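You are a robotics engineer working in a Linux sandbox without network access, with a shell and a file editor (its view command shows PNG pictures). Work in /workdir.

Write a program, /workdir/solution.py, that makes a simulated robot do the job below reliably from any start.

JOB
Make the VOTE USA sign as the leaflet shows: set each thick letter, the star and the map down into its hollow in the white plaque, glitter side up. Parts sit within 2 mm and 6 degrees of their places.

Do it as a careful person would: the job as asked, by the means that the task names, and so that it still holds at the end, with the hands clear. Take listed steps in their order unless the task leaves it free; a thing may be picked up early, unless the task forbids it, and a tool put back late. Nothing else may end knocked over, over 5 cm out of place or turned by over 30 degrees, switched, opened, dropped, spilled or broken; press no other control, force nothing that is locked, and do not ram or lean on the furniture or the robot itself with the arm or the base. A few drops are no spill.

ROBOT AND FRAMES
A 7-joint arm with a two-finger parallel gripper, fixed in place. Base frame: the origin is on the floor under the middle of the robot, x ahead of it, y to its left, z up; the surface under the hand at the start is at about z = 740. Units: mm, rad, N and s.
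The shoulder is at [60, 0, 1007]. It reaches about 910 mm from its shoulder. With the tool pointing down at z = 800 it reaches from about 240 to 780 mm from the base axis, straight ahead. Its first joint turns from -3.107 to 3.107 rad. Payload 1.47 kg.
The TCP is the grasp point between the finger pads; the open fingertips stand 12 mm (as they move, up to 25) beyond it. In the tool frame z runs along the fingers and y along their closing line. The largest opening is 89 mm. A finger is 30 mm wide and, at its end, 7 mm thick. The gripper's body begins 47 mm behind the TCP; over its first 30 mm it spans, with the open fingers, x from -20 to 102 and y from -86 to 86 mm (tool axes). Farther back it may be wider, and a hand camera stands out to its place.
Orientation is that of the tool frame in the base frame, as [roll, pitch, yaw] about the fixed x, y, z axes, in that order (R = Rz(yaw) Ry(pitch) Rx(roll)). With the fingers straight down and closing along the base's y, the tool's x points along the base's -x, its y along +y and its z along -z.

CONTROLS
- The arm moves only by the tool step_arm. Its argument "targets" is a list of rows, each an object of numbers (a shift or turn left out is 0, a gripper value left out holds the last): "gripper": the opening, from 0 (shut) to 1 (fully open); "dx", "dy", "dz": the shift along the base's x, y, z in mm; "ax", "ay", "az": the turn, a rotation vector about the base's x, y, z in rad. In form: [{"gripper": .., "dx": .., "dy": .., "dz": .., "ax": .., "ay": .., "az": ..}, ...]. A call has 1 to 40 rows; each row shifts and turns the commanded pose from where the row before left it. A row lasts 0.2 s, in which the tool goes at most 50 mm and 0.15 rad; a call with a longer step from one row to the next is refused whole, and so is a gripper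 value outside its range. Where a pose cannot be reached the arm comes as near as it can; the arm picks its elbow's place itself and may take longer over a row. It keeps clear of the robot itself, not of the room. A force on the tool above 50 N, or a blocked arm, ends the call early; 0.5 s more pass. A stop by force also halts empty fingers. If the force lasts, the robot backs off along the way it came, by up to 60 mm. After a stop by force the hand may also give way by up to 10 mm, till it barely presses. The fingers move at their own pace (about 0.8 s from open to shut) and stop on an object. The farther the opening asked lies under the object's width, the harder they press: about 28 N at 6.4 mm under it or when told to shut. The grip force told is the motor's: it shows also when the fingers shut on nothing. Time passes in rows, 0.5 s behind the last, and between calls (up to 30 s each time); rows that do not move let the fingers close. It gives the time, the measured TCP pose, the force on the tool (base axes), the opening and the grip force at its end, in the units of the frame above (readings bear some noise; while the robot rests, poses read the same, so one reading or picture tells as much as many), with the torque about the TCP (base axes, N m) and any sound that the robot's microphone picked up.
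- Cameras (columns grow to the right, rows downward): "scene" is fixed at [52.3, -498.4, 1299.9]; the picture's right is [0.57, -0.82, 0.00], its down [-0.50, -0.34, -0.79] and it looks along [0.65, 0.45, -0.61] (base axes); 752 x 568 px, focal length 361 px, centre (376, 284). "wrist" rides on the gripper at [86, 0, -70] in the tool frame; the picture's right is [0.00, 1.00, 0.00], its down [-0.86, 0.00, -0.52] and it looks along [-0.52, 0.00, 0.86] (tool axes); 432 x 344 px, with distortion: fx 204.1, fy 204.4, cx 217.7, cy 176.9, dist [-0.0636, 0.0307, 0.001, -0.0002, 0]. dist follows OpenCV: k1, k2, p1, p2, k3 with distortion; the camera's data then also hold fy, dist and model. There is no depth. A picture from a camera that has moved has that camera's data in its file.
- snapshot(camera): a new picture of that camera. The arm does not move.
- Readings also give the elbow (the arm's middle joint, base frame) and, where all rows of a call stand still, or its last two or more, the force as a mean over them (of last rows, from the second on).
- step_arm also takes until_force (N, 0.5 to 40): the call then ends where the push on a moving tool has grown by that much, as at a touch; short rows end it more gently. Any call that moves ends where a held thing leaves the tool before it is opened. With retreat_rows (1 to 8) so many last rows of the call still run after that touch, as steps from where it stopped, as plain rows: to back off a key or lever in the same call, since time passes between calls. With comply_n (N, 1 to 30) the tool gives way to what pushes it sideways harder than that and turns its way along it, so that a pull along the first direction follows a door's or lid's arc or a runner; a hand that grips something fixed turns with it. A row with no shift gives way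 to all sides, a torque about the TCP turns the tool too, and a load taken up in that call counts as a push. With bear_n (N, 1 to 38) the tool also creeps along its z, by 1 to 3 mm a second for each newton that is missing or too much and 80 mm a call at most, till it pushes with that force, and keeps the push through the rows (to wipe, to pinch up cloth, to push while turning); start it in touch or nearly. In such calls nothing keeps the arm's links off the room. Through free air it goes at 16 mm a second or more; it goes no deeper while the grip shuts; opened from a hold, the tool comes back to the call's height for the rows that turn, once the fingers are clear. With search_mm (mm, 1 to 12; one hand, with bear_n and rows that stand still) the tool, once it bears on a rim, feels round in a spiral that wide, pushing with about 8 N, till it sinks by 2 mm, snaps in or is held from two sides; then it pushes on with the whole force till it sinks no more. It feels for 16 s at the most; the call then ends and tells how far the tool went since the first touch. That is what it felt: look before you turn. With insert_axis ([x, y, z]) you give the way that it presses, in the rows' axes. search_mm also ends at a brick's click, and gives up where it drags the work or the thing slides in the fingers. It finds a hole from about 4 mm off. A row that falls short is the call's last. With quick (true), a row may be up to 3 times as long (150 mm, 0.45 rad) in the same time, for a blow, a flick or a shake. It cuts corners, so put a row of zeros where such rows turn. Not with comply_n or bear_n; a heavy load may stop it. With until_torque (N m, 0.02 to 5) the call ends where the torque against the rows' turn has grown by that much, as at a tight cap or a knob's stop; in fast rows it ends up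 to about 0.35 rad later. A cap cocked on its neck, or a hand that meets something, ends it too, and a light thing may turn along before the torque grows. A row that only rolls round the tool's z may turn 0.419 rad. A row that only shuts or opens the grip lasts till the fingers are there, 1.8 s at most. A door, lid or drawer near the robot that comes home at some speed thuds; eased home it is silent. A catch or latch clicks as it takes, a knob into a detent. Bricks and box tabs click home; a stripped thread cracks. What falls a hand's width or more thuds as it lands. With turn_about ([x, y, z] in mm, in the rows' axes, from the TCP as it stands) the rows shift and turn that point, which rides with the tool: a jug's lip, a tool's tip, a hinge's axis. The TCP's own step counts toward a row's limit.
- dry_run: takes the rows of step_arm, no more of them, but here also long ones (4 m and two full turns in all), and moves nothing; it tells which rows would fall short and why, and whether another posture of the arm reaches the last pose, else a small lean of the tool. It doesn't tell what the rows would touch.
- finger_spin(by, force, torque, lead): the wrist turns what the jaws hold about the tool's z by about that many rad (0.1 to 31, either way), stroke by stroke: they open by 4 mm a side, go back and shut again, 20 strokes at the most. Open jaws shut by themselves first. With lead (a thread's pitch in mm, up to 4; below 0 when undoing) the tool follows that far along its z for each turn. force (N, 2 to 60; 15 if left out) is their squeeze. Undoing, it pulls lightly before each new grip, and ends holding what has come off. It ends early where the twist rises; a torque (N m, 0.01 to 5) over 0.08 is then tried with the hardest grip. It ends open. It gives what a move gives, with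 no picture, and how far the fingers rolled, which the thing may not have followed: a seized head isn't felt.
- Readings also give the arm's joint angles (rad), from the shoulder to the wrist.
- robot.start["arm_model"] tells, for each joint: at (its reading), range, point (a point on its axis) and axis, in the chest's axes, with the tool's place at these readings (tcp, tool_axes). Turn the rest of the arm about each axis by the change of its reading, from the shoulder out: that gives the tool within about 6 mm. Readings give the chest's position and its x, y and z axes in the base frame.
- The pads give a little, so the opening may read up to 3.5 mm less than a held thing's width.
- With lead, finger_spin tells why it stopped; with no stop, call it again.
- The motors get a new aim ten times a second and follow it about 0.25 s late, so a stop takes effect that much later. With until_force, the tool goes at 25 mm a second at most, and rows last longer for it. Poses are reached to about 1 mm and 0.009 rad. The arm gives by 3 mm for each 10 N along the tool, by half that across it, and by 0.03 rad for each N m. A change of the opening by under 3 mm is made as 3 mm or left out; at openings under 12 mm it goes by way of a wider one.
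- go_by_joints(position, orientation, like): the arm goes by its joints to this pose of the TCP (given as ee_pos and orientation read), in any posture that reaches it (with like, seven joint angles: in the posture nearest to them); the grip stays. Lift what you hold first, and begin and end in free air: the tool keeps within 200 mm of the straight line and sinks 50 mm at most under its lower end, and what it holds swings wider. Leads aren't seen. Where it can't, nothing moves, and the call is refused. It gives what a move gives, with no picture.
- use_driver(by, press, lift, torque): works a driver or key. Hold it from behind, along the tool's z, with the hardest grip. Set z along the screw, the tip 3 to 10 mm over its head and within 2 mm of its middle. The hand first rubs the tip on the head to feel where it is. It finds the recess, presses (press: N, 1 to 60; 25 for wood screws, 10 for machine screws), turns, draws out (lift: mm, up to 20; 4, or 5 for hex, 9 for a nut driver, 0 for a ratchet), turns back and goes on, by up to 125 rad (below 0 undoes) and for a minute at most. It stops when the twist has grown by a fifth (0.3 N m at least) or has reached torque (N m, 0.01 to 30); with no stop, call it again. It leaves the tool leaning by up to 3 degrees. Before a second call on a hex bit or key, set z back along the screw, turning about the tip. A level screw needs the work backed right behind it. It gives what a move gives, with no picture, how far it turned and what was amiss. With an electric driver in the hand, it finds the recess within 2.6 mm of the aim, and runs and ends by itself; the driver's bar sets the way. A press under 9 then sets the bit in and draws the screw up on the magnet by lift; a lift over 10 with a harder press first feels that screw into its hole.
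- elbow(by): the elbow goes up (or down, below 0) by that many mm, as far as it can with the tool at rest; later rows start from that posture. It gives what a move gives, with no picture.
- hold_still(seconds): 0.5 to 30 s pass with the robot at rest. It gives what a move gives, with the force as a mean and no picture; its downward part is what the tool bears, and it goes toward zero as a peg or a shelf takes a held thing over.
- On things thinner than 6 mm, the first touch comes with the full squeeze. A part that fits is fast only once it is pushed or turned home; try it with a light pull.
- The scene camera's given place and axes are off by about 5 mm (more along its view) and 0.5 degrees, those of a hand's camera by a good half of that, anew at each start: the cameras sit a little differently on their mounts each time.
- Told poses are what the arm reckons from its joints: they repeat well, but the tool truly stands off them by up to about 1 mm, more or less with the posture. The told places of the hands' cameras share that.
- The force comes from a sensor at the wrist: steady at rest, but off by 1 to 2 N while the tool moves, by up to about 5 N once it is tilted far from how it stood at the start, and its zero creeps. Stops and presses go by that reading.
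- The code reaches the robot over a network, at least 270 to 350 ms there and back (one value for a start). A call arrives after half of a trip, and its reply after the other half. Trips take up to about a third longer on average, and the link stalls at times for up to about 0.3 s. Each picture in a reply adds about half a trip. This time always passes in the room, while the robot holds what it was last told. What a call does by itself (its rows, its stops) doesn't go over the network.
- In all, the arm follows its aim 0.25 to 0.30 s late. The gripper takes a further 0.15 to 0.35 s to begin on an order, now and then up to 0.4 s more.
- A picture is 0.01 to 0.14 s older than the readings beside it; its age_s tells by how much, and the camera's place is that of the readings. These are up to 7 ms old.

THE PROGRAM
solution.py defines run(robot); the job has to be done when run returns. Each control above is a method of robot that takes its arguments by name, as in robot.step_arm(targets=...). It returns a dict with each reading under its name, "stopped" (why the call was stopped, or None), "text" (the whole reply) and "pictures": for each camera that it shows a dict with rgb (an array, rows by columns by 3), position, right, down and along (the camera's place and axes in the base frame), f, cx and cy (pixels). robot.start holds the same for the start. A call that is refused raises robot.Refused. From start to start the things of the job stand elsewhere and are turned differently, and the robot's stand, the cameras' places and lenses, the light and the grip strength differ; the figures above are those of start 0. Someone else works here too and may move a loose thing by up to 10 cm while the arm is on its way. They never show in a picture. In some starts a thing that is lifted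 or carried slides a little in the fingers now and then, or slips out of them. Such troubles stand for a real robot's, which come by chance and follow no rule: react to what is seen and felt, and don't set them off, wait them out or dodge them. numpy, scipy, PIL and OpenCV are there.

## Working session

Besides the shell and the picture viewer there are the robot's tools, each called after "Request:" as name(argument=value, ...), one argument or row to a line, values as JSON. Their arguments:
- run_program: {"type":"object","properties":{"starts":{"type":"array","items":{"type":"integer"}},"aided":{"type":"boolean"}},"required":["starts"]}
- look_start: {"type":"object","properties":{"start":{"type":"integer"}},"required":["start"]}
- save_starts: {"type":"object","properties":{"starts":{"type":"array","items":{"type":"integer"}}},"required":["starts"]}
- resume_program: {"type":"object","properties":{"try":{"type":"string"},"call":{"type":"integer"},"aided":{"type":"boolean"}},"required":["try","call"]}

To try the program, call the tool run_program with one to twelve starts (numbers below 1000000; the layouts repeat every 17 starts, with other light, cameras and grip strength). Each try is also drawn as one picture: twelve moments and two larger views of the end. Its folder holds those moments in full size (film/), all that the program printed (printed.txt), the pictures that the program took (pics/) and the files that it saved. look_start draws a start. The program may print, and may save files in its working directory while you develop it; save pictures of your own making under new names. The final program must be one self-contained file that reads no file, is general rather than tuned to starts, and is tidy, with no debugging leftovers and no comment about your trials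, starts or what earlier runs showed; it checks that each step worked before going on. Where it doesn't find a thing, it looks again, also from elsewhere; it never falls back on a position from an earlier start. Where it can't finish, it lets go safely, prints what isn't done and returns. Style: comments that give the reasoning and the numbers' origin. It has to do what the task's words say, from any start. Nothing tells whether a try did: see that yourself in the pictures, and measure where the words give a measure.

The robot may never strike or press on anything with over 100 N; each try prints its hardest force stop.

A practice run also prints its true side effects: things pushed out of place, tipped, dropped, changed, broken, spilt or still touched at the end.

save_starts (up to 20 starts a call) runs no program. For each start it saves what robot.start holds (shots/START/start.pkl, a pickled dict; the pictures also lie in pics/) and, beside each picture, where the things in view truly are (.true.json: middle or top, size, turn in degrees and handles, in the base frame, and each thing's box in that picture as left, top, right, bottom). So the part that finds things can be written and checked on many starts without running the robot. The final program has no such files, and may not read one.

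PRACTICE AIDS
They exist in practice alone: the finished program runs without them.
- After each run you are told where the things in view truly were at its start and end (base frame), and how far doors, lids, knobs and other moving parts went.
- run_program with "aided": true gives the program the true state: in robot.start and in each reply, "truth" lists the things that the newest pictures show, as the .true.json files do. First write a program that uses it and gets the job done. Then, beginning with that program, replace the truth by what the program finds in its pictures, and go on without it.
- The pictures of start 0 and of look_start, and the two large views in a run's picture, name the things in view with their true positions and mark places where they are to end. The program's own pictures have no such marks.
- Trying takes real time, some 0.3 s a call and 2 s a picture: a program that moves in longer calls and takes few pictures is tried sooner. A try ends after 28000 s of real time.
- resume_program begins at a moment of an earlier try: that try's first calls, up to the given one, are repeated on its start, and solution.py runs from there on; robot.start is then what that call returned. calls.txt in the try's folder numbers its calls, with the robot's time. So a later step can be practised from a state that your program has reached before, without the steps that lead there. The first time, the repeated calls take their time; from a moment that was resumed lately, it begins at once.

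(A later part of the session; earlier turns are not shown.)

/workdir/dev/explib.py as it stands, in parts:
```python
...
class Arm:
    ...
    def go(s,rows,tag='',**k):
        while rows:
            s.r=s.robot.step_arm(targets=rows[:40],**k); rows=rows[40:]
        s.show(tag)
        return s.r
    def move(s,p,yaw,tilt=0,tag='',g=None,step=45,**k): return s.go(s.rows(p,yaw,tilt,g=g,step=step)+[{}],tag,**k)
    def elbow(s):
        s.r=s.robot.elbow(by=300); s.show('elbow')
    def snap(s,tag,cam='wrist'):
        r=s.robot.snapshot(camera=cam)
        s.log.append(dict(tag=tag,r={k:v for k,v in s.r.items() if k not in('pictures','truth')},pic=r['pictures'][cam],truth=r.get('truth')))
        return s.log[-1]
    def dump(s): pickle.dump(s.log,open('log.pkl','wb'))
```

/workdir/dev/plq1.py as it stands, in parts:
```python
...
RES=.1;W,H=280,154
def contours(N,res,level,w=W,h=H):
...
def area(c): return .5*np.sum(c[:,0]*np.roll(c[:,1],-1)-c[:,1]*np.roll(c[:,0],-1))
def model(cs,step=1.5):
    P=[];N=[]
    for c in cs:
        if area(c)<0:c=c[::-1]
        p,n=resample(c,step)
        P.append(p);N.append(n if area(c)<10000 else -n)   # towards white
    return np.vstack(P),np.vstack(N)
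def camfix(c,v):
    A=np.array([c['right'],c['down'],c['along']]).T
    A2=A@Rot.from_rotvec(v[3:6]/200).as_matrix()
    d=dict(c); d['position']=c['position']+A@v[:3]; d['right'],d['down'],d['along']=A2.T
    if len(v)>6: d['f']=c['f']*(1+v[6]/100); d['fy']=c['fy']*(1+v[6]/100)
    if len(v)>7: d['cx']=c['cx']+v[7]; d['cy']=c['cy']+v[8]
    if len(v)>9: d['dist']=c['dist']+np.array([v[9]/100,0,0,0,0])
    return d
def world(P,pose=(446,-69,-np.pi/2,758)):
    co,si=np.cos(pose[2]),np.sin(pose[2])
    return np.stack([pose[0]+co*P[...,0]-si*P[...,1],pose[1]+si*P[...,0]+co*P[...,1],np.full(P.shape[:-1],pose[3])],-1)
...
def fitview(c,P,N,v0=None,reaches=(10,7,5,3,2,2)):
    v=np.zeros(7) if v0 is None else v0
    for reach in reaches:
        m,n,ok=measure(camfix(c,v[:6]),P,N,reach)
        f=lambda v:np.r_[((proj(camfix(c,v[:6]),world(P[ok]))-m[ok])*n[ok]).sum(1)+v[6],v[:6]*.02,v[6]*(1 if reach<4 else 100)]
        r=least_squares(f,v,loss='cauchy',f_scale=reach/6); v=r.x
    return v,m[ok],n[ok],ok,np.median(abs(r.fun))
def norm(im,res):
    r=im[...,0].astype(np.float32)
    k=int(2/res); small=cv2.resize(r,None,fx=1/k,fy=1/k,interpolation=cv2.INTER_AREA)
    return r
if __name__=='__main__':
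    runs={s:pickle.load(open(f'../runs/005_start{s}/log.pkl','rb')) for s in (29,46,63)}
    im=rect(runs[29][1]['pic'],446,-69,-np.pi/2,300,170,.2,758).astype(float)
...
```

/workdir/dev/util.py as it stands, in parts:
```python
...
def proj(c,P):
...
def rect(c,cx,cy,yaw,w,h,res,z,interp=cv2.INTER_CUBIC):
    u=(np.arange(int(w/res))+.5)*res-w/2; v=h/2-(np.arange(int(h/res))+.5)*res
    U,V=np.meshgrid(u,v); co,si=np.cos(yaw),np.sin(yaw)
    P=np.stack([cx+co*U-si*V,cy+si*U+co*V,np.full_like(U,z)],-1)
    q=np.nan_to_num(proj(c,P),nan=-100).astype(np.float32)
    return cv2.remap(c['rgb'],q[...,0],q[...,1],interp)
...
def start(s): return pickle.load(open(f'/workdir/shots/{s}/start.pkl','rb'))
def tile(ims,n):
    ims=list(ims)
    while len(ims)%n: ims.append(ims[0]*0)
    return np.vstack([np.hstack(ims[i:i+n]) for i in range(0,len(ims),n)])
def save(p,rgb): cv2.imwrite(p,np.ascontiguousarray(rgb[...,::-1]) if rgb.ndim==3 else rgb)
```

View /workdir/dev/a.png

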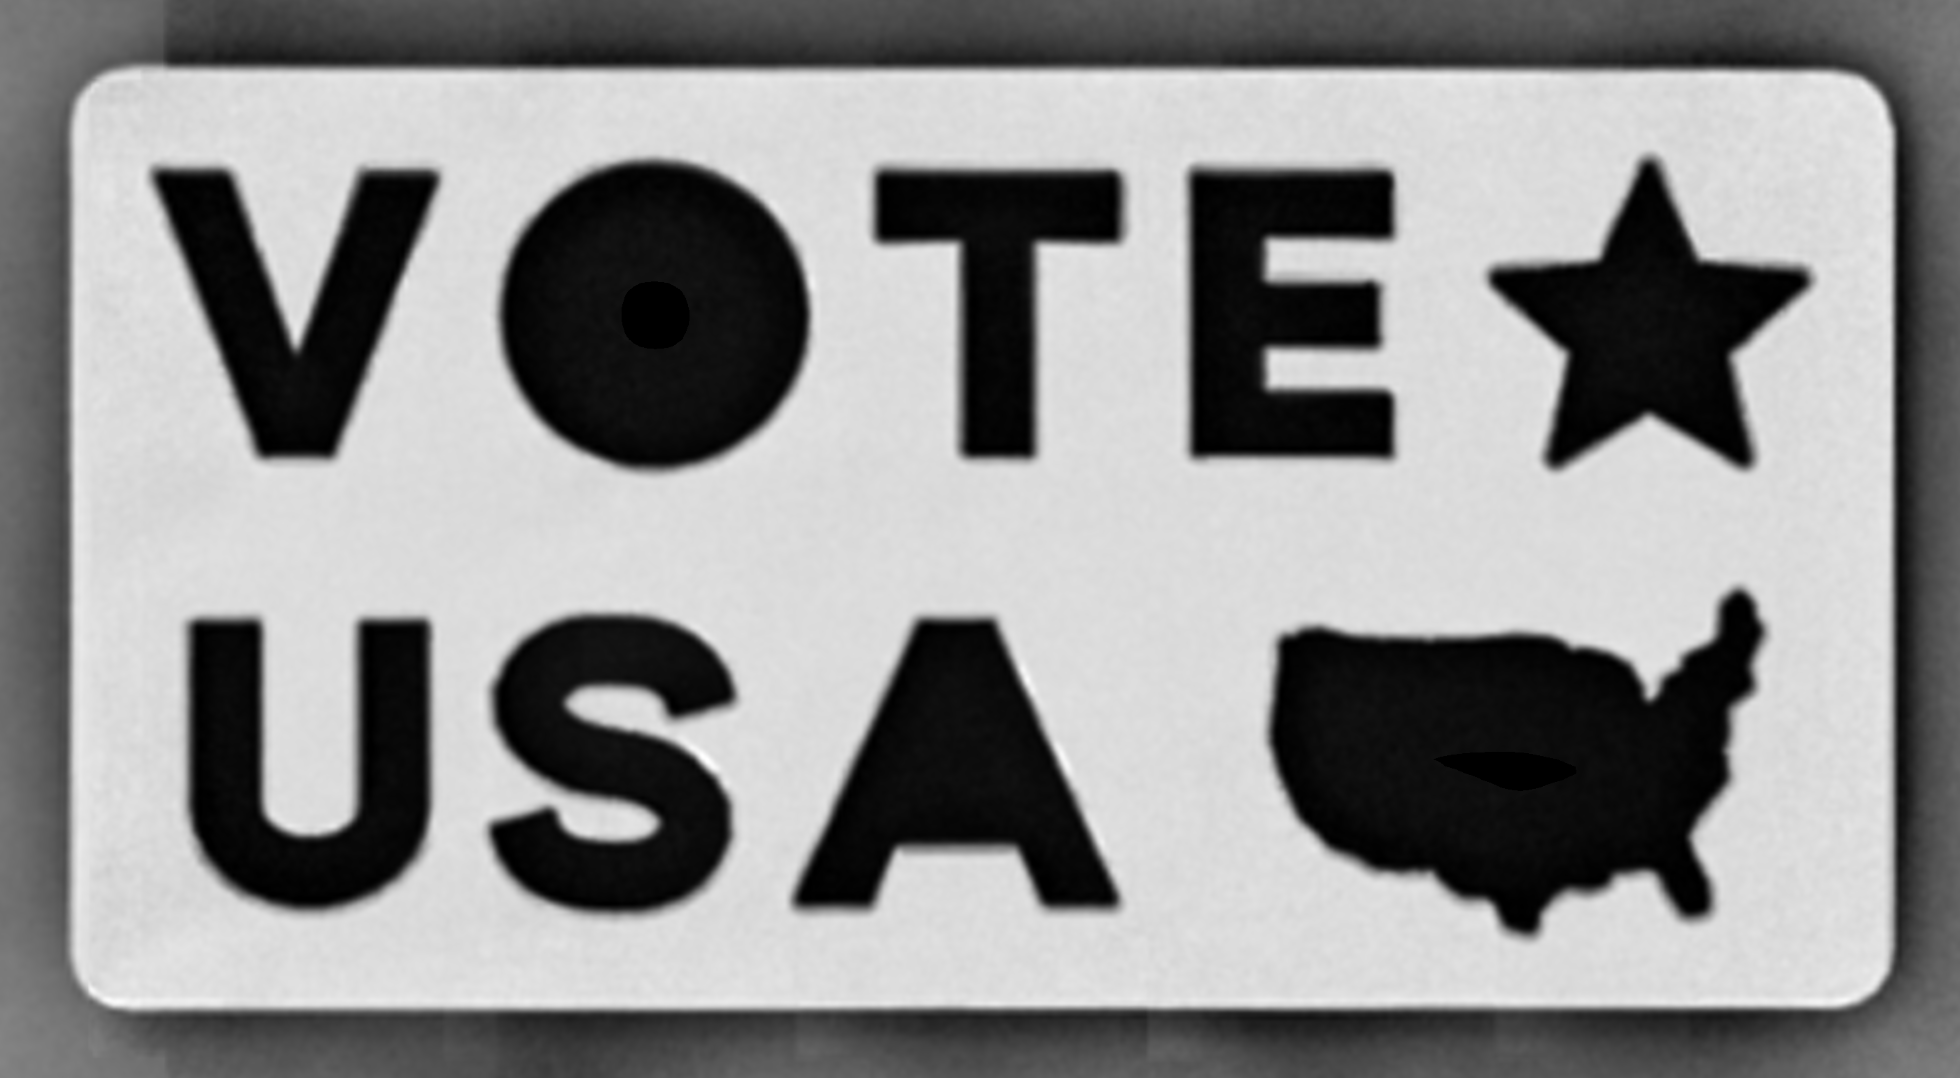

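```bash
cd /workdir/dev; cat > plq2.py <<'E'
from plq1 import *
cs,V,A=pickle.load(open('plq.pkl','rb'))
# outer edge by gradient, then the homography that makes it the exact rectangle
def px(P): return np.stack([(P[...,0]+W/2)/RES-.5,(H/2-P[...,1])/RES-.5],-1)
def edge(P,N,reach=1.5):
    s=np.arange(-reach,reach,.02); Q=px(P[:,None]+s[None,:,None]*N[:,None]).astype(np.float32)
    v=cv2.remap(A.astype(np.float32),Q[...,0],Q[...,1],cv2.INTER_LINEAR)
    g=ni.gaussian_filter1d(v,12,axis=1,order=1)
    return P+s[np.argmax(g,1)][:,None]*N
P=[];N=[]
for x in np.linspace(-115,115,60): P+=[(x,67),(x,-67)];N+=[(0,-1),(0,1)]
for y in np.linspace(-52,52,40): P+=[(130,y),(-130,y)];N+=[(-1,0),(1,0)]
P=np.array(P,float);N=np.array(N,float);M=edge(P,N)
def hom(h,P): return (P+h[:2]+P@h[2:6].reshape(2,2)/100)/(1+P@h[6:8]/1e4)[:,None]
r=least_squares(lambda h:((hom(h,M)-P)*N).sum(1),np.zeros(8)); print(r.x,r.fun.std())
out=[]
for c in cs[:-1]:
    p,n=model([c],.25); m=edge(p,n,.6)
    print('grad vs level',np.median(((m-p)*n).sum(1)))
    out.append(hom(r.x,p))
for c in out: print(((c.max(0)+c.min(0))/2),c.max(0)-c.min(0))
for sx,sy in [(1,1),(-1,1),(1,-1),(-1,-1)]:
    m=hom(r.x,edge(np.array([[sx*127.3,sy*64.3]]),np.array([[-sx,-sy]])/2**.5))[0]; print('radius',(197-abs(m).sum())/2/(1-.7071))
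t=np.linspace(0,np.pi/2,12); rr=np.vstack([np.array([sx*121,sy*58])+9*np.stack([np.cos(t+k*np.pi/2),np.sin(t+k*np.pi/2)],1) for k,(sx,sy) in enumerate([(1,1),(-1,1),(-1,-1),(1,-1)])])
cs=out+[rr]; pickle.dump(cs,open('plq2.pkl','wb'))
P,N=model(cs,3)
for s in (29,46,63):
    L=pickle.load(open(f'../runs/005_start{s}/log.pkl','rb'))
    obs=[]
    for i,l in enumerate(L):
        if l['tag']!='plaque': continue
        v,m,n,ok,e=fitview(l['pic'],P,N,V[s,i],(3,2,2)); obs.append((l['pic'],P[ok],m,n,v))
    for k in (6,7,10):
        def f(x,split=False):
            R=[((proj(camfix(c,x[5:]),world(p,(446+x[0],-69+x[1],-np.pi/2+x[2]/100,758+x[3])))-m)*n).sum(1)+x[4] for c,p,m,n,v in obs]
            return R if split else np.concatenate(R)
        r=least_squares(f,np.r_[np.zeros(5),obs[0][4][:6],np.zeros(k-6)],loss='cauchy',f_scale=.5)
        print(s,k,r.x,np.median(abs(r.fun)))
        if k==6:
            o=[]
            for c,p,m,n,v in obs:
                g=lambda x:((proj(camfix(c,r.x[5:]),world(p,(446+x[0],-69+x[1],-np.pi/2+x[2]/100,758+r.x[3])))-m)*n).sum(1)+x[3]
                o.append(least_squares(g,np.zeros(4),loss='cauchy',f_scale=.5).x)
            print(np.array(o).T.round(2))
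E
time python3 plq2.py
```

```text
[-0.71  -0.045 -0.164  0.    -0.035 -0.208 -0.181 -0.067] 0.052012584825460687
grad vs level -0.060000000000002274
grad vs level -0.06000000000000095
grad vs level -0.06000000000000141
grad vs level -0.07999999999999664
grad vs level -0.03999999999999915
grad vs level -0.0600000000000007
grad vs level -0.05999999999999635
grad vs level -0.059999999999999803
grad vs level -0.060000000000002406
[-96.12  -32.161] [34.665 41.627]
[ -4.098 -32.076] [46.61  41.614]
[-53.051 -32.123] [35.133 42.725]
[ 75.947 -31.973] [71.044 49.517]
[ 1.975 32.044] [35.657 41.515]
[43.778 32.121] [29.558 41.628]
[-98.153  32.049] [40.826 41.499]
[-47.1    31.822] [44.347 44.289]
[95.002 32.129] [46.148 44.409]
radius 9.024436571801305
radius 8.282978060676125
radius 8.643249280349275
radius 8.91951233099772
29 6 [-1.105  0.009 -0.006 -0.716 -0.158 -1.217 -4.265  0.613 -0.515  0.537  0.153] 0.2547606971772335
[[-1.26 -1.16 -1.08 -1.01 -1.18 -1.08 -1.26 -1.08 -1.22 -1.17 -1.13 -0.91 -0.78 -1.15 -1.17 -1.38 -0.83 -1.45 -1.24 -1.02 -0.95 -0.86 -1.14 -1.15 -0.95 -0.77]
 [ 0.19 -0.28 -0.26  0.12 -0.03  0.1   0.15  0.11 -0.09  0.07  0.04  0.11  0.09 -0.01 -0.12 -0.17 -0.13  0.08  0.37  0.35  0.07 -0.03 -0.09 -0.14 -0.03  0.14]
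 [ 0.02  0.01 -0.08 -0.11 -0.19 -0.21 -0.04 -0.05 -0.04 -0.05 -0.04 -0.08 -0.11  0.07 -0.04  0.06 -0.08 -0.01  0.05  0.04  0.05 -0.08 -0.02 -0.    0.01 -0.02]
 [-0.13 -0.25 -0.18 -0.2  -0.05 -0.02 -0.16 -0.19 -0.19 -0.26 -0.26 -0.26 -0.18 -0.06 -0.22 -0.2  -0.31 -0.2  -0.15 -0.14 -0.   -0.09 -0.21 -0.2  -0.13 -0.11]]
29 7 [-1.111  0.004 -0.006 -0.744 -0.154 -1.211 -4.305  0.158 -0.561  0.534  0.151  0.313] 0.2542620439820031
29 10 [-1.099  0.002 -0.005 -0.666 -0.155 -1.362 -4.469  0.239 -0.216  0.277  0.167  0.262 -0.486 -0.609 -0.02 ] 0.24018673393086054
46 6 [ 0.215 -0.469  0.049 -0.774 -0.144  0.329  1.432 -5.227 -0.285  0.059  0.399] 0.22390662812256326
[[ 0.29  0.38  0.14  0.27  0.39  0.21  0.28  0.28  0.17  0.28  0.16  0.19  0.1   0.19  0.27  0.53  0.27 -0.09 -0.12  0.1   0.05  0.2   0.21  0.27  0.16  0.27]
 [-0.4  -0.51 -0.59 -0.56 -0.57 -0.55 -0.35 -0.47 -0.49 -0.55 -0.41 -0.36 -0.59 -0.38 -0.61 -0.5  -0.55 -0.31 -0.24 -0.22 -0.34 -0.32 -0.4  -0.46 -0.82 -0.51]
 [ 0.05  0.16  0.03  0.02  0.08  0.08 -0.11  0.07 -0.04  0.05  0.01  0.14 -0.09  0.09 -0.03  0.09  0.07  0.08  0.07  0.06  0.1  -0.01  0.04  0.08  0.08  0.1 ]
 [-0.09 -0.26 -0.26 -0.21 -0.13 -0.07 -0.09 -0.19 -0.15 -0.13 -0.21 -0.16 -0.12 -0.09 -0.22 -0.24 -0.21 -0.17 -0.13 -0.12 -0.02 -0.1  -0.16 -0.18 -0.09 -0.08]]
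46 7 [ 0.216 -0.468  0.049 -0.77  -0.145  0.33   1.436 -5.181 -0.281  0.059  0.4   -0.031] 0.22387200564936033
46 10 [ 0.222 -0.473  0.051 -0.762 -0.145  0.174  1.375 -4.972 -0.237 -0.226  0.407 -0.077 -0.514 -0.119 -0.154] 0.21983952615518132
63 6 [-0.073 -0.696  0.048 -1.084  0.05   1.711  1.006 -3.751 -0.38  -0.236  0.628] 0.22529533956011333
[[ 0.04  0.31 -0.12 -0.15  0.05 -0.06 -0.06 -0.01 -0.19 -0.07  0.01 -0.16 -0.01 -0.28  0.25 -0.02  0.07 -0.36 -0.27 -0.15 -0.24 -0.09 -0.21 -0.08 -0.14 -0.13]
 [-1.07 -0.78 -0.84 -0.79 -0.42 -0.59 -0.6  -0.6  -0.43 -0.66 -0.68 -0.46 -0.62 -0.66 -0.91 -0.44 -0.62 -0.87 -0.77 -1.   -0.7  -0.73 -0.91 -0.81 -0.54 -0.63]
 [ 0.02  0.13  0.05  0.1   0.15  0.15  0.06  0.02  0.03 -0.01  0.03  0.16  0.01  0.05 -0.04  0.1   0.17  0.14  0.08  0.03 -0.05 -0.01  0.1   0.04  0.1  -0.02]
 [ 0.07 -0.03 -0.09  0.03  0.01  0.08  0.03 -0.04  0.11 -0.02 -0.05  0.03  0.06  0.18  0.01 -0.01 -0.06  0.03  0.04  0.06  0.16  0.12  0.02  0.08  0.16  0.23]]
63 7 [-0.073 -0.696  0.048 -1.084  0.05   1.71   1.008 -3.725 -0.377 -0.235  0.629 -0.016] 0.2253965683793421
63 10 [-0.065 -0.705  0.058 -1.012  0.052  1.544  0.873 -3.734 -0.13  -0.566  0.639 -0.016 -0.57  -0.447 -0.032] 0.21948683508212533
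real	0m5.371s
user	0m8.657s
sys	0m0.056s
```

```bash
cd /workdir/dev; cat > parts1.py <<'E'
from plq1 import *
cs=pickle.load(open('plq2.pkl','rb'))
names=['U','A','S','map','T','E','V','O','star']
full=dict(U='thick u letter',A='thick a letter',S='thick s letter',map='thick glitter map inlay',T='thick t letter',E='thick e letter',V='thick v letter',O='thick o letter',star='thick red star')
cal={29:[-1.217,-4.265,0.613,-0.515,0.537,0.153],46:[0.329,1.432,-5.227,-0.285,0.059,0.399],63:[1.711,1.006,-3.751,-0.38,-0.236,0.628]}
def inset(c,d):
    res=.05; m=np.zeros((1800,1800),np.uint8); cv2.fillPoly(m,[np.round(np.stack([(c[:,0]+45)/res-.5,(45-c[:,1])/res-.5],1)*16).astype(np.int32)],1,shift=4)
    D=cv2.distanceTransform(m,cv2.DIST_L2,cv2.DIST_MASK_PRECISE)*res
    return contours(D,res,d,90,90)[0]
runs={s:pickle.load(open(f'../runs/005_start{s}/log.pkl','rb')) for s in (29,46,63)}
ims=[];AV={}
for nm,c in zip(names,cs):
    ctr=(c.max(0)+c.min(0))/2; part=inset(c-ctr,.75); P,N=model([part],.7)
    acc=0;k=0
    for s,L in runs.items():
        for l in L:
            if l['tag']!=full[nm]: continue
            t=[t for t in l['truth'] if t['name']==full[nm]][0]; cam=camfix(l['pic'],np.array(cal[s]))
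            img=cam['rgb'].astype(np.float32)
            f=(img[...,0]+img[...,1])/2-img[...,2]*.9 if len(nm)==1 else img[...,0]
            f=cv2.GaussianBlur(f,(0,0),.6)
            def sc(x):
                po=(t['centre'][0]+x[0],t['centre'][1]+x[1],np.radians(t['yaw']+x[2]),755.2)
                a=proj(cam,world(P+.6*N,po));b=proj(cam,world(P-.6*N,po))
                return np.mean(ni.map_coordinates(f,a.T[::-1],order=1)-ni.map_coordinates(f,b.T[::-1],order=1))
            from scipy.optimize import minimize
            r=minimize(sc,[0,0,0],method='Nelder-Mead',options=dict(initial_simplex=np.vstack([np.zeros(3),np.eye(3)])))
            x=r.x; print(nm,s,x.round(1),round(r.fun,1),end=' | ')
            im=rect(cam,t['centre'][0]+x[0],t['centre'][1]+x[1],np.radians(t['yaw']+x[2]),76,60,.1,755.2).astype(float)
            acc=acc+im/im.mean((0,1));k+=1
    print()
    AV[nm]=acc/k
    im=np.clip(acc/k*120,0,255).astype(np.uint8)
    for p in P: cv2.circle(im,(int((p[0]+38)*10),int((30-p[1])*10)),1,(0,255,0),-1)
    ims.append(im)
save('a.png',cv2.resize(tile(ims,3),None,fx=.8,fy=.8,interpolation=cv2.INTER_AREA)); pickle.dump(AV,open('av.pkl','wb'))
E
time python3 parts1.py | cut -c1-250
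```

```text
U 29 [-1.   0.3 -0.5] -13.5 | U 29 [-1.   0.1 -0.4] -13.8 | U 29 [-1.1  0.1 -0.4] -11.5 | U 46 [ 0.2 -0.9 -0.4] -15.6 | U 46 [ 0.3 -1.2 -0.4] -12.9 | U 46 [ 0.  -0.6 -0.9] -11.6 | U 63 [ 0.3 -0.7 -0.4] -11.9 | U 63 [ 0.2 -0.5 -0.6] -10.8 | U 63 [ 0.3
A 29 [-0.7  1.   0.2] -12.9 | A 29 [-0.9  0.9  0.2] -11.2 | A 29 [-0.8  1.   0.2] -11.0 | A 46 [ 0.4 -0.2  0.2] -15.0 | A 46 [ 0.1 -0.2  0.1] -12.7 | A 46 [ 0.3 -0.3  0.3] -11.6 | A 63 [0.2 0.2 0.2] -12.5 | A 63 [0.3 0.  0.4] -12.0 | A 63 [0.1 0.3 0.
S 29 [-1.3  0.6  0.5] -15.1 | S 29 [-1.2  0.5  0.1] -13.5 | S 29 [-1.1  1.   0.5] -10.4 | S 46 [-0.2 -0.6  0.3] -17.9 | S 46 [-0.1 -0.6  0.3] -13.2 | S 46 [-0.1 -0.6  0.4] -11.6 | S 63 [-0.2 -0.4  0.7] -13.2 | S 63 [-0.3 -0.5  0.2] -11.2 | S 63 [-0.3
map 29 [-1.1  0.7 -0.5] -34.4 | map 29 [-1.3  0.5 -0.5] -33.2 | map 29 [-1.1  0.7 -0.4] -30.7 | map 46 [ 0.2  0.1 -0.4] -39.7 | map 46 [ 0.3  0.4 -0.5] -37.3 | map 46 [ 0.4  0.  -0.3] -39.1 | map 63 [-0.1 -0.1 -0.3] -36.9 | map 63 [-0.1 -0.3 -0.3] -3
T 29 [-1.2  0.9 -0.4] -13.3 | T 29 [-1.   0.7 -0.6] -12.8 | T 29 [-1.   0.7 -0.3] -10.6 | T 46 [ 0.5 -0.1 -0.4] -15.0 | T 46 [ 0.2 -0.1 -0.4] -13.5 | T 46 [ 0.2 -0.1 -0.1] -11.8 | T 63 [ 0.3  0.2 -0.1] -13.1 | T 63 [ 0.2  0.1 -0.2] -10.1 | T 63 [ 0.2
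E 29 [-1.3  1.1 -0.3] -14.5 | E 29 [-1.2  0.9 -0. ] -12.5 | E 29 [-1.   0.7  0. ] -11.0 | E 46 [0.3 0.2 0. ] -15.0 | E 46 [ 0.2  0.1 -0.1] -13.4 | E 46 [ 0.2 -0.2 -0.1] -12.0 | E 63 [-0.1 -0.2  0.1] -11.5 | E 63 [-0.  0.  0.] -11.1 | E 63 [-0. -0.  0
V 29 [-0.7  0.4  0. ] -13.3 | V 29 [-0.7  0.5  0.2] -11.9 | V 29 [-0.8  0.4  0.1] -11.2 | V 46 [ 0.3 -0.8  0.1] -14.6 | V 46 [ 0.5 -0.8  0.2] -12.5 | V 46 [ 0.3 -1.   0.1] -12.3 | V 63 [ 0.1 -0.6  0.2] -12.3 | V 63 [ 0.1 -0.7  0.3] -10.9 | V 63 [ 0.2
O 29 [-0.9  0.7 -0.3] -13.7 | O 29 [-0.9  0.7  1.3] -14.5 | O 29 [-1.   0.8  0.1] -12.8 | O 46 [ 0.3 -0.3  0.5] -14.9 | O 46 [ 0.1 -0.4  1.1] -14.4 | O 46 [ 0.5 -0.4  1.3] -12.6 | O 63 [-0.1 -0.3  1.6] -13.7 | O 63 [-0.2 -0.2  0. ] -11.9 | O 63 [ 0.1
star 29 [-1.7  0.5 -0.1] -27.9 | star 29 [-1.4  0.5 -0.1] -30.0 | star 29 [-1.7  0.4 -0. ] -28.1 | star 46 [-0.3 -0.3 -0. ] -34.9 | star 46 [-0.2 -0.1 -0.1] -32.0 | star 46 [-0.5 -0.3 -0.1] -34.8 | star 63 [-0.6  0.1 -0. ] -32.1 | star 63 [-0.4 -0.1 
real	0m4.437s
user	0m4.101s
sys	0m0.926s
```

View /workdir/dev/a.png

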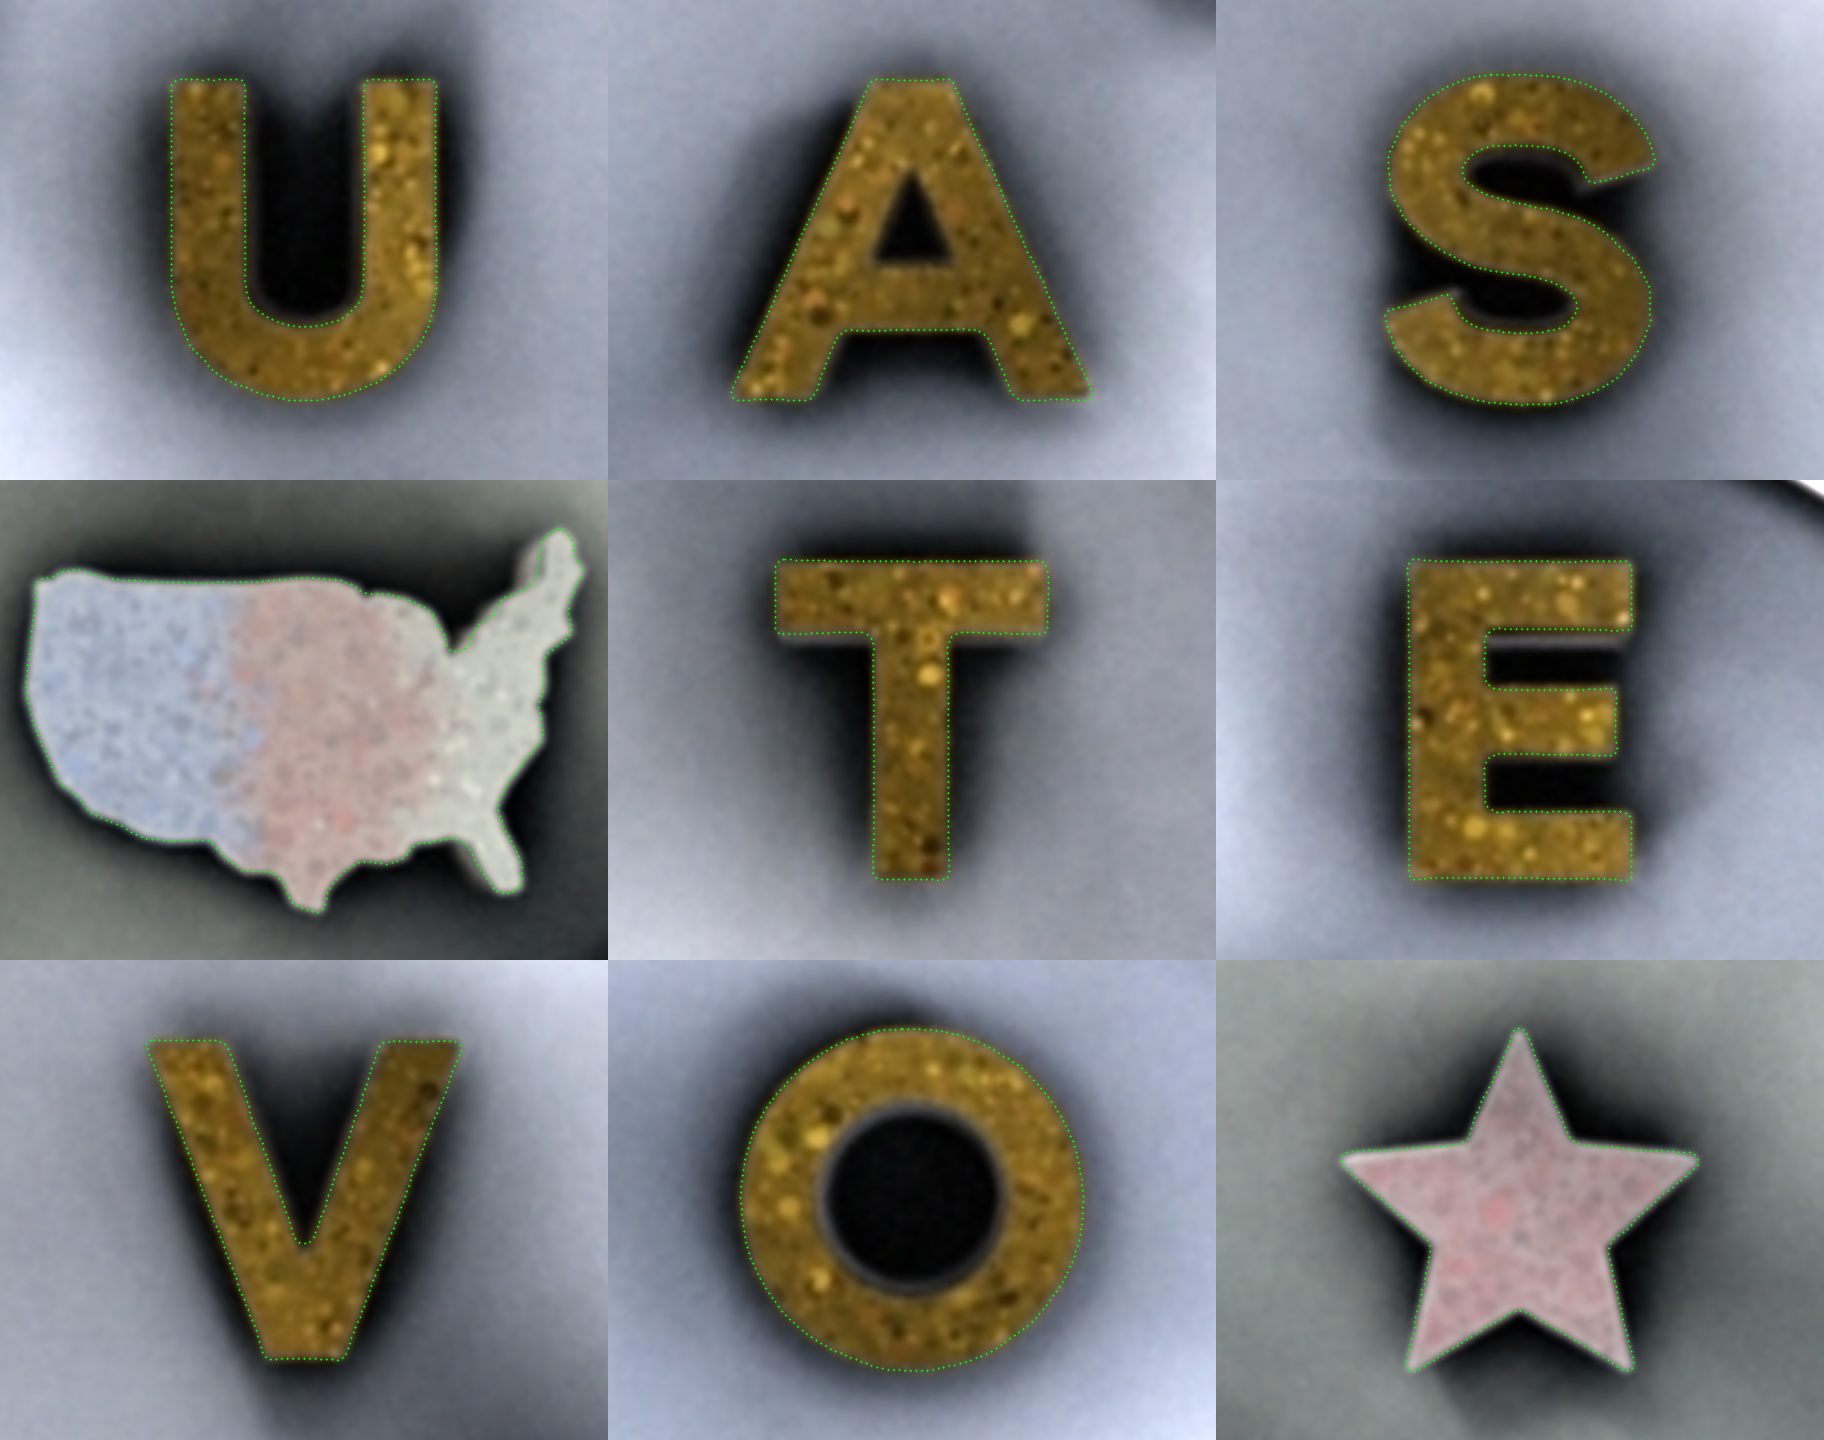

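```bash
cd /workdir/dev; cat > parts2.py <<'E'
from plq1 import *
from scipy.spatial import cKDTree
cs=pickle.load(open('plq2.pkl','rb'))
names=['U','A','S','map','T','E','V','O','star']
def inset(c,d):
    res=.05; m=np.zeros((1800,1800),np.uint8); cv2.fillPoly(m,[np.round(np.stack([(c[:,0]+45)/res-.5,(45-c[:,1])/res-.5],1)*16).astype(np.int32)],1,shift=4)
    D=cv2.distanceTransform(m,cv2.DIST_L2,cv2.DIST_MASK_PRECISE)*res
    return contours(D,res,d,90,90)[0]
for nm,c in zip(names,cs):
    ctr=(c.max(0)+c.min(0))/2; part=inset(c-ctr,.76)
    if area(part)<0: part=part[::-1]
    ap=cv2.approxPolyDP(part.astype(np.float32)[:,None],.13 if nm in('S','map','U') else .25,True)[:,0]
    print(nm,ctr.round(2),np.ptp(part,axis=0),len(ap),' '.join('%.1f,%.1f'%tuple(p) for p in ap))
    if nm=='S':
        def f(x):
            a=np.pi+x[2]/20; R=np.array([[np.cos(a),-np.sin(a)],[np.sin(a),np.cos(a)]])
            return cKDTree(part).query(part[::10]@R.T+x[:2])[0]
        r=least_squares(f,[.1,.1,.1]); print('S sym',r.x,r.fun.max(),r.fun.mean())
    if nm=='O':
        r=np.linalg.norm(part,axis=1); a=np.arctan2(part[:,1],part[:,0]); print([round(r[abs(a-k)<.1].mean(),2) for k in np.arange(-3,3,.3)])
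    if nm=='star':
        q=part-[0,-2.25]; r=np.linalg.norm(q,axis=1); a=np.degrees(np.arctan2(q[:,0],q[:,1]))%360
        for k in range(10):
            m=abs((a-36*k+180)%360-180)<12; i=np.argmax(r[m]*(-1)**k); print(round(a[m][i],1),round(r[m][i],2),end=' | ')
AV=pickle.load(open('av.pkl','rb'))
for nm in 'OA':
    im=AV[nm]; g=(im[...,0]+im[...,1])/2-im[...,2]*.9 ; g=ni.gaussian_filter(g,3); 
    lev=(np.percentile(g,95)*.75+g[300,380] if nm=='A' else np.percentile(g,95)*.75+g[300,380])/2
    cc,_=cv2.findContours((g>lev).astype(np.uint8),cv2.RETR_LIST,cv2.CHAIN_APPROX_NONE)
    for c in cc:
        if len(c)>150:
            c=np.stack([(c[:,0,0]+.5)*.1-38,30-(c[:,0,1]+.5)*.1],1).astype(np.float32); print('\n',nm,c.min(0),c.max(0),cv2.fitEllipse(c) if nm=='O' else cv2.minEnclosingTriangle(c[:,None])[1].ravel())
E
python3 parts2.py
```

```text
U [-96.12 -32.16] [33.15 40.15] 40 -16.2,19.8 -16.5,19.4 -16.5,-6.0 -15.8,-9.5 -14.1,-13.3 -11.4,-16.4 -9.5,-17.6 -5.3,-19.2 -1.3,-20.1 2.0,-20.0 5.2,-19.3 9.2,-17.8 12.0,-15.8 14.9,-12.4 15.9,-9.5 16.5,-6.2 16.6,18.5 16.3,19.7 15.9,20.0 8.6,20.0 8.0,19.9 7.6,19.6 7.4,17.9 7.5,-2.8 7.4,-5.8 6.9,-7.8 6.2,-8.7 4.3,-10.0 1.6,-10.8 -0.9,-10.8 -2.9,-10.4 -5.0,-9.4 -6.5,-8.1 -7.1,-6.7 -7.4,-5.0 -7.3,18.5 -7.6,19.7 -7.9,20.0 -8.6,20.1 -15.1,20.1
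A [ -4.1  -32.08] [45.086 40.15 ] 20 -5.0,19.8 -17.6,-8.6 -21.4,-16.1 -22.5,-18.9 -22.4,-19.7 -21.4,-20.0 -12.7,-19.9 -12.0,-19.0 -9.7,-12.8 -8.1,-11.3 6.6,-11.2 8.4,-11.4 9.4,-12.3 12.3,-18.8 13.1,-19.7 14.6,-20.1 22.2,-19.9 22.6,-19.3 5.1,19.7 3.8,20.1
S [-53.05 -32.12] [33.624 41.234] 81 -8.6,19.4 -11.3,17.8 -12.9,16.5 -14.6,14.4 -16.3,11.0 -16.4,9.3 -16.1,6.1 -14.8,3.3 -13.7,1.9 -11.5,-0.2 -9.6,-1.4 -5.8,-3.4 1.4,-4.5 4.2,-5.4 5.3,-5.9 6.5,-6.9 7.1,-7.9 7.1,-8.7 6.7,-9.6 6.2,-10.2 4.6,-11.1 2.7,-11.6 -1.9,-11.6 -4.8,-11.1 -6.3,-10.4 -7.6,-9.2 -8.6,-7.2 -9.4,-6.9 -12.7,-7.9 -15.9,-8.7 -16.6,-9.0 -16.8,-9.5 -16.7,-10.2 -15.8,-13.0 -14.2,-15.3 -11.6,-17.6 -8.8,-19.0 -5.3,-20.0 0.4,-20.6 3.9,-20.5 6.4,-20.0 9.5,-18.9 12.6,-16.8 14.5,-14.3 15.7,-12.0 16.3,-9.9 16.2,-6.3 15.7,-4.9 14.0,-2.2 11.2,0.4 9.0,2.0 6.0,3.2 3.5,3.9 -1.1,4.7 -4.2,5.7 -5.2,6.2 -6.6,7.3 -7.1,8.2 -7.2,9.0 -6.7,9.9 -5.8,10.8 -4.1,11.6 -0.9,11.8 3.0,11.6 4.7,11.3 6.6,10.4 7.5,9.4 8.5,7.5 8.9,7.2 9.4,7.2 12.4,7.9 16.5,9.2 16.8,10.0 16.0,12.7 14.0,15.6 11.6,17.7 8.8,19.2 6.2,20.0 2.8,20.5 -3.3,20.6 -6.1,20.2
S sym [-0.037  0.145  0.015] 0.24278087123789963 0.07775364471160538
map [ 75.95 -31.97] [69.513 47.986] 96 34.6,19.2 33.8,20.7 33.5,22.4 33.0,23.2 32.0,24.0 31.2,23.7 30.1,22.9 29.7,22.1 29.2,18.5 28.7,17.3 27.6,16.4 24.6,14.9 23.5,13.0 21.5,11.5 20.4,9.1 19.8,8.7 19.1,8.5 18.4,8.7 18.0,9.1 17.4,11.0 16.1,13.1 15.4,13.9 13.4,14.9 10.4,15.7 7.7,15.9 5.9,17.0 4.6,17.4 -0.8,17.7 -6.1,17.2 -10.9,17.2 -12.4,17.0 -19.1,17.2 -23.5,17.5 -28.1,18.7 -30.1,18.5 -31.8,17.8 -32.9,17.6 -33.5,16.8 -33.6,14.1 -34.8,4.5 -34.6,2.7 -32.9,-3.0 -30.8,-7.3 -26.6,-11.6 -22.8,-13.3 -19.9,-14.8 -16.5,-15.2 -14.8,-15.0 -12.0,-15.1 -9.5,-17.5 -7.8,-18.7 -6.8,-18.9 -4.7,-19.0 -3.5,-19.5 -2.6,-20.4 -1.5,-22.7 -0.4,-23.5 1.5,-24.0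 2.3,-23.8 2.6,-23.3 2.9,-21.7 3.4,-20.7 4.9,-19.1 6.5,-18.1 7.6,-17.7 10.0,-18.0 10.8,-17.9 12.5,-17.2 13.5,-16.0 14.2,-15.5 17.9,-14.9 19.0,-14.9 20.3,-15.6 21.7,-18.2 23.9,-21.4 24.6,-21.6 25.9,-21.5 26.6,-21.2 27.1,-20.7 27.3,-19.6 26.9,-17.0 24.8,-12.8 24.3,-11.2 24.4,-10.3 25.8,-7.4 29.8,-2.3 29.9,-1.6 29.4,1.6 30.0,3.9 30.0,7.2 30.6,8.3 33.0,10.2 33.4,10.8 33.1,14.0 33.4,15.1 34.6,18.0
T [ 1.97 32.04] [34.15  40.047] 19 -16.5,19.8 -17.1,18.6 -17.1,11.6 -16.8,10.9 -6.3,10.9 -5.4,10.5 -4.9,9.7 -4.8,-19.3 -3.5,-19.9 4.2,-19.9 4.6,-18.7 4.6,9.7 5.2,10.5 6.2,10.9 16.6,10.9 17.0,11.8 17.1,15.5 16.8,19.2 15.7,19.9
E [43.78 32.12] [28.047 40.117] 26 -13.6,19.9 -14.0,18.8 -13.7,-19.7 -13.0,-20.0 13.7,-20.0 14.0,-12.7 13.3,-11.7 -2.8,-11.5 -4.0,-10.9 -4.4,-9.9 -4.4,-5.7 -4.0,-4.8 -3.1,-4.3 11.9,-4.2 12.2,-3.6 12.0,3.5 11.1,4.0 -3.3,4.0 -4.4,5.3 -4.4,9.5 -4.0,10.9 -2.7,11.5 13.7,11.3 14.0,12.2 13.8,19.4 12.6,19.9
V [-98.15  32.05] [39.315 39.955] 17 -19.4,19.8 -19.5,18.7 -5.0,-19.4 -4.0,-20.0 4.8,-19.8 17.6,12.9 19.6,19.3 18.4,19.8 11.7,19.8 9.6,19.3 1.4,-4.3 0.9,-5.1 0.1,-5.5 -0.8,-5.1 -1.3,-4.2 -9.7,19.3 -11.3,19.9
O [-47.1   31.82] [42.847 42.75 ] 32 -3.0,21.3 -8.2,20.0 -11.1,18.4 -14.4,15.9 -18.0,11.8 -19.7,8.8 -20.8,5.1 -21.4,0.0 -21.1,-3.5 -20.2,-7.0 -18.6,-10.5 -16.4,-13.8 -13.4,-16.6 -10.0,-18.7 -4.8,-20.8 -2.6,-21.3 2.4,-21.3 6.6,-20.3 9.5,-19.1 13.7,-16.4 15.9,-14.4 19.1,-9.8 20.9,-5.2 21.4,-0.5 21.2,2.5 20.4,6.3 19.4,9.1 16.5,13.5 13.7,16.5 9.0,19.4 6.2,20.5 0.9,21.4
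[np.float64(21.34), np.float64(21.34), np.float64(21.35), np.float64(21.21), np.float64(21.31), np.float64(21.38), np.float64(21.34), np.float64(21.31), np.float64(21.35), np.float64(21.49), np.float64(21.4), np.float64(21.37), np.float64(21.36), np.float64(21.39), np.float64(21.39), np.float64(21.36), np.float64(21.48), np.float64(21.49), np.float64(21.42), np.float64(21.51)]
star [95.   32.13] [44.624 42.871] 32 -0.3,21.4 -0.9,20.8 -6.2,8.3 -7.0,7.3 -9.8,6.6 -21.5,6.0 -22.3,5.4 -21.8,4.0 -11.9,-4.7 -11.3,-5.7 -11.8,-9.8 -14.3,-20.7 -13.7,-21.4 -12.9,-21.3 -1.2,-14.2 -0.1,-13.8 1.4,-14.4 12.7,-21.2 13.6,-21.3 14.2,-20.1 12.8,-15.0 11.1,-6.7 11.2,-5.8 16.4,-0.6 21.8,3.9 22.2,5.1 21.3,6.0 10.0,6.6 6.7,7.3 2.6,16.1 1.0,20.5 0.4,21.3
359.8 23.66 | 35.1 11.69 | 71.6 23.41 | 107.5 11.71 | 144.0 23.49 | 180.6 11.58 | 215.9 23.54 | 252.9 11.79 | 289.0 23.54 | 323.9 11.84 | 
 O [-11.95 -12.25] [11.85 12.25] ((-0.03262390196323395, -0.005861710757017136), (23.607179641723633, 24.441055297851562), 177.52374267578125)

 O [-21.45 -20.95] [21.35 21.55] ((0.032032329589128494, 0.25761592388153076), (42.51369094848633, 42.830169677734375), 53.329227447509766)

 A [-4.65 -3.05] [4.85 7.65] [ 0.035  9.575  5.524 -3.05  -5.454 -3.05 ]

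 A [-22.05 -20.15] [21.95 20.25] [ -0.081  31.753  22.894 -19.688 -23.31  -20.196]
```

```bash
cd /workdir; cat > dev/e3.py <<'E'
def run(robot):
    a=Arm(robot)
    c=robot.start['pictures']['scene']['position']
    p=np.array([380,250,1100.])
    a.move(p,np.pi*.8,tag='m1'); a.elbow()
    az=np.arctan2(c[1]-p[1],c[0]-p[0])
    for k in (0,1,2):
        for g in (1,.58):
            a.move(p,az-k*np.pi/2,g=g); a.go([{}]*3); a.snap(f'hand{k}','scene'); a.snap('w')
    for g in (0,.3,.45,.8):
        a.move(p,az-np.pi,g=g); a.go([{}]*3); a.snap('w')
    a.dump()
E
cat dev/explib.py dev/e3.py > solution.py
```

```text
(no output)
```

Request:
run_program(
  starts=[7],
  aided=true,
)

```text
start 7: the program ran to its end; ended at 47 s after 38 calls; force stops 0; side effects: none; picture: runs/006_start7/film.png
truly, at the start (base frame, mm): sign plaque middle [387.0, 344.0, 749.0], turned -45.0 degrees; thick v letter middle [630.0, -45.0, 748.0], turned 49.0 degrees; thick o letter middle [500.0, 6.0, 748.0], turned -70.0 degrees; thick t letter middle [615.0, 141.0, 748.0], turned 34.0 degrees; thick e letter middle [563.0, -70.0, 748.0], turned -70.0 degrees; thick u letter middle [804.0, 148.0, 748.0], turned 6.0 degrees; thick s letter middle [376.0, 132.0, 748.0], turned -25.0 degrees; thick a letter middle [525.0, 203.0, 748.0], turned -36.0 degrees; thick red star middle [656.0, 16.0, 748.0], turned 136.0 degrees; thick glitter map inlay middle [569.0, 60.0, 748.0], turned -53.0 degrees; sign leaflet middle [602.0, 382.0, 873.0], turned -45.0 degrees; clamp frame middle [152.0, 562.0, 757.0], turned -43.0 degrees
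truly, at the end (base frame, mm): sign plaque middle [387.0, 344.0, 749.0], turned -45.0 degrees; thick v letter middle [630.0, -45.0, 748.0], turned 49.0 degrees; thick o letter middle [500.0, 6.0, 748.0], turned -70.0 degrees; thick t letter middle [615.0, 141.0, 748.0], turned 34.0 degrees; thick e letter middle [563.0, -70.0, 748.0], turned -70.0 degrees; thick u letter middle [804.0, 148.0, 748.0], turned 6.0 degrees; thick s letter middle [376.0, 132.0, 748.0], turned -25.0 degrees; thick a letter middle [525.0, 203.0, 748.0], turned -36.0 degrees; thick red star middle [656.0, 16.0, 748.0], turned 136.0 degrees; thick glitter map inlay middle [569.0, 60.0, 748.0], turned -53.0 degrees; sign leaflet middle [602.0, 382.0, 873.0], turned -45.0 degrees
orce: [-0.18, -0.36, -0.31]', "joints allow a turn about the tool's z of: [1.92, -4.363]"]
 t 30.8 p [ 380.2  250.4 1099.5] err [ 0.2  0.4 -0.5] [0.0007 0.0019 0.0005] j [0.332, -0.25, 0.283, 1.909, 0.072, 1.471, 1.251] F [-0.3, -0.5, -0.1] open 52.1 0.1 None ['mean force: [-0.17, -0.39, -0.31]', "joints allow a turn about the tool's z of: [1.92, -4.363]"]
 t 33.7 p [ 380.2  250.4 1099.5] err [ 0.2  0.4 -0.5] [0.0007 0.0019 0.0005] j [0.332, -0.25, 0.283, 1.909, 0.072, 1.473, 1.251] F [-0.2, -0.4, -0.3] open 0.0 20.2 None ['mean force: [-0.23, -0.41, -0.31]', "joints allow a turn about the tool's z of: [1.92, -4.363]"]
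 t 35.1 p [ 380.2  250.4 1099.5] err [ 0.2  0.4 -0.5] [0.0007 0.0019 0.0005] j [0.332, -0.25, 0.283, 1.909, 0.072, 1.473, 1.251] F [-0.3, -0.5, -0.3] open 0.0 20.3 None ['mean force: [-0.23, -0.41, -0.31]', "joints allow a turn about the tool's z of: [1.92, -4.363]"]
 t 37.5 p [ 380.2  250.4 1099.5] err [ 0.2  0.4 -0.5] [0.0007 0.0019 0.0005] j [0.332, -0.25, 0.283, 1.909, 0.072, 1.473, 1.251] F [-0.2, -0.3, -0.3] open 26.7 0.0 None ['mean force: [-0.2, -0.41, -0.29]', "joints allow a turn about the tool's z of: [1.92, -4.363]"]
 t 39.0 p [ 380.2  250.4 1099.5] err [ 0.2  0.4 -0.5] [0.0007 0.0019 0.0005] j [0.332, -0.25, 0.283, 1.909, 0.072, 1.471, 1.251] F [-0.2, -0.3, -0.3] open 26.7 0.0 None ['mean force: [-0.19, -0.43, -0.29]', "joints allow a turn about the tool's z of: [1.92, -4.363]"]
 t 41.4 p [ 380.2  250.4 1099.5] err [ 0.2  0.4 -0.5] [0.0007 0.0019 0.0005] j [0.332, -0.25, 0.283, 1.909, 0.072, 1.473, 1.251] F [-0.2, -0.4, -0.2] open 40.0 0.0 None ['mean force: [-0.2, -0.4, -0.29]', "joints allow a turn about the tool's z of: [1.92, -4.363]"]
 t 42.8 p [ 380.3  250.4 1099.5] err [ 0.3  0.4 -0.5] [0.0007 0.0019 0.0005] j [0.332, -0.25, 0.283, 1.909, 0.072, 1.471, 1.251] F [-0.2, -0.4, -0.3] open 40.0 0.1 None ['mean force: [-0.21, -0.41, -0.29]', "joints allow a turn about the tool's z of: [1.92, -4.363]"]
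 t 45.2 p [ 380.2  250.4 1099.5] err [ 0.2  0.4 -0.5] [0.0007 0.0019 0.0005] j [0.332, -0.25, 0.283, 1.909, 0.072, 1.471, 1.251] F [-0.2, -0.4, -0.3] open 70.7 0.1 None ['mean force: [-0.21, -0.39, -0.29]', "joints allow a turn about the tool's z of: [1.92, -4.363]"]
 t 46.7 p [ 380.2  250.4 1099.5] err [ 0.2  0.4 -0.5] [0.0007 0.0019 0.0005] j [0.332, -0.25, 0.283, 1.909, 0.072, 1.471, 1.251] F [-0.2, -0.4, -0.2] open 70.7 0.0 None ['mean force: [-0.21, -0.39, -0.28]', "joints allow a turn about the tool's z of: [1.92, -4.363]"]
```

```bash
cd /workdir/dev; cat > hand.py <<'E'
from util import *
from scipy.spatial.transform import Rotation as Rot
import glob
L=pickle.load(open(sorted(glob.glob('../runs/*_start7/log.pkl'))[-1],'rb'))
ims=[]
for l in L:
    if not l['tag'].startswith('hand'): continue
    k=int(l['tag'][-1])
    if k==2 and l['r']['opening']>80: continue
    if k==1 and l['r']['opening']<80: continue
    R=Rot.from_euler('xyz',l['r']['orientation']).as_matrix(); p=np.array(l['r']['ee_pos'])
    ax=R[:,0] if k==1 else R[:,1]
    U,V=np.meshgrid(np.arange(-130,130,.5),np.arange(-300,40,.5))
    q=proj(l['pic'],p+U[...,None]*ax+V[...,None]*R[:,2]).astype(np.float32)
    im=cv2.remap(l['pic']['rgb'],q[...,0],q[...,1],cv2.INTER_CUBIC)
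    for u in range(-120,130,20): im[:,(u+130)*2]=(255,0,0) if u%100==0 else (0,160,0)
    for v in range(-300,40,20): im[(v+300)*2]=(255,0,0) if v%100==0 else (0,160,0)
    ims.append(im)
save('a.png',tile(ims,4))
E
python3 hand.py
```

```text
(no output)
```

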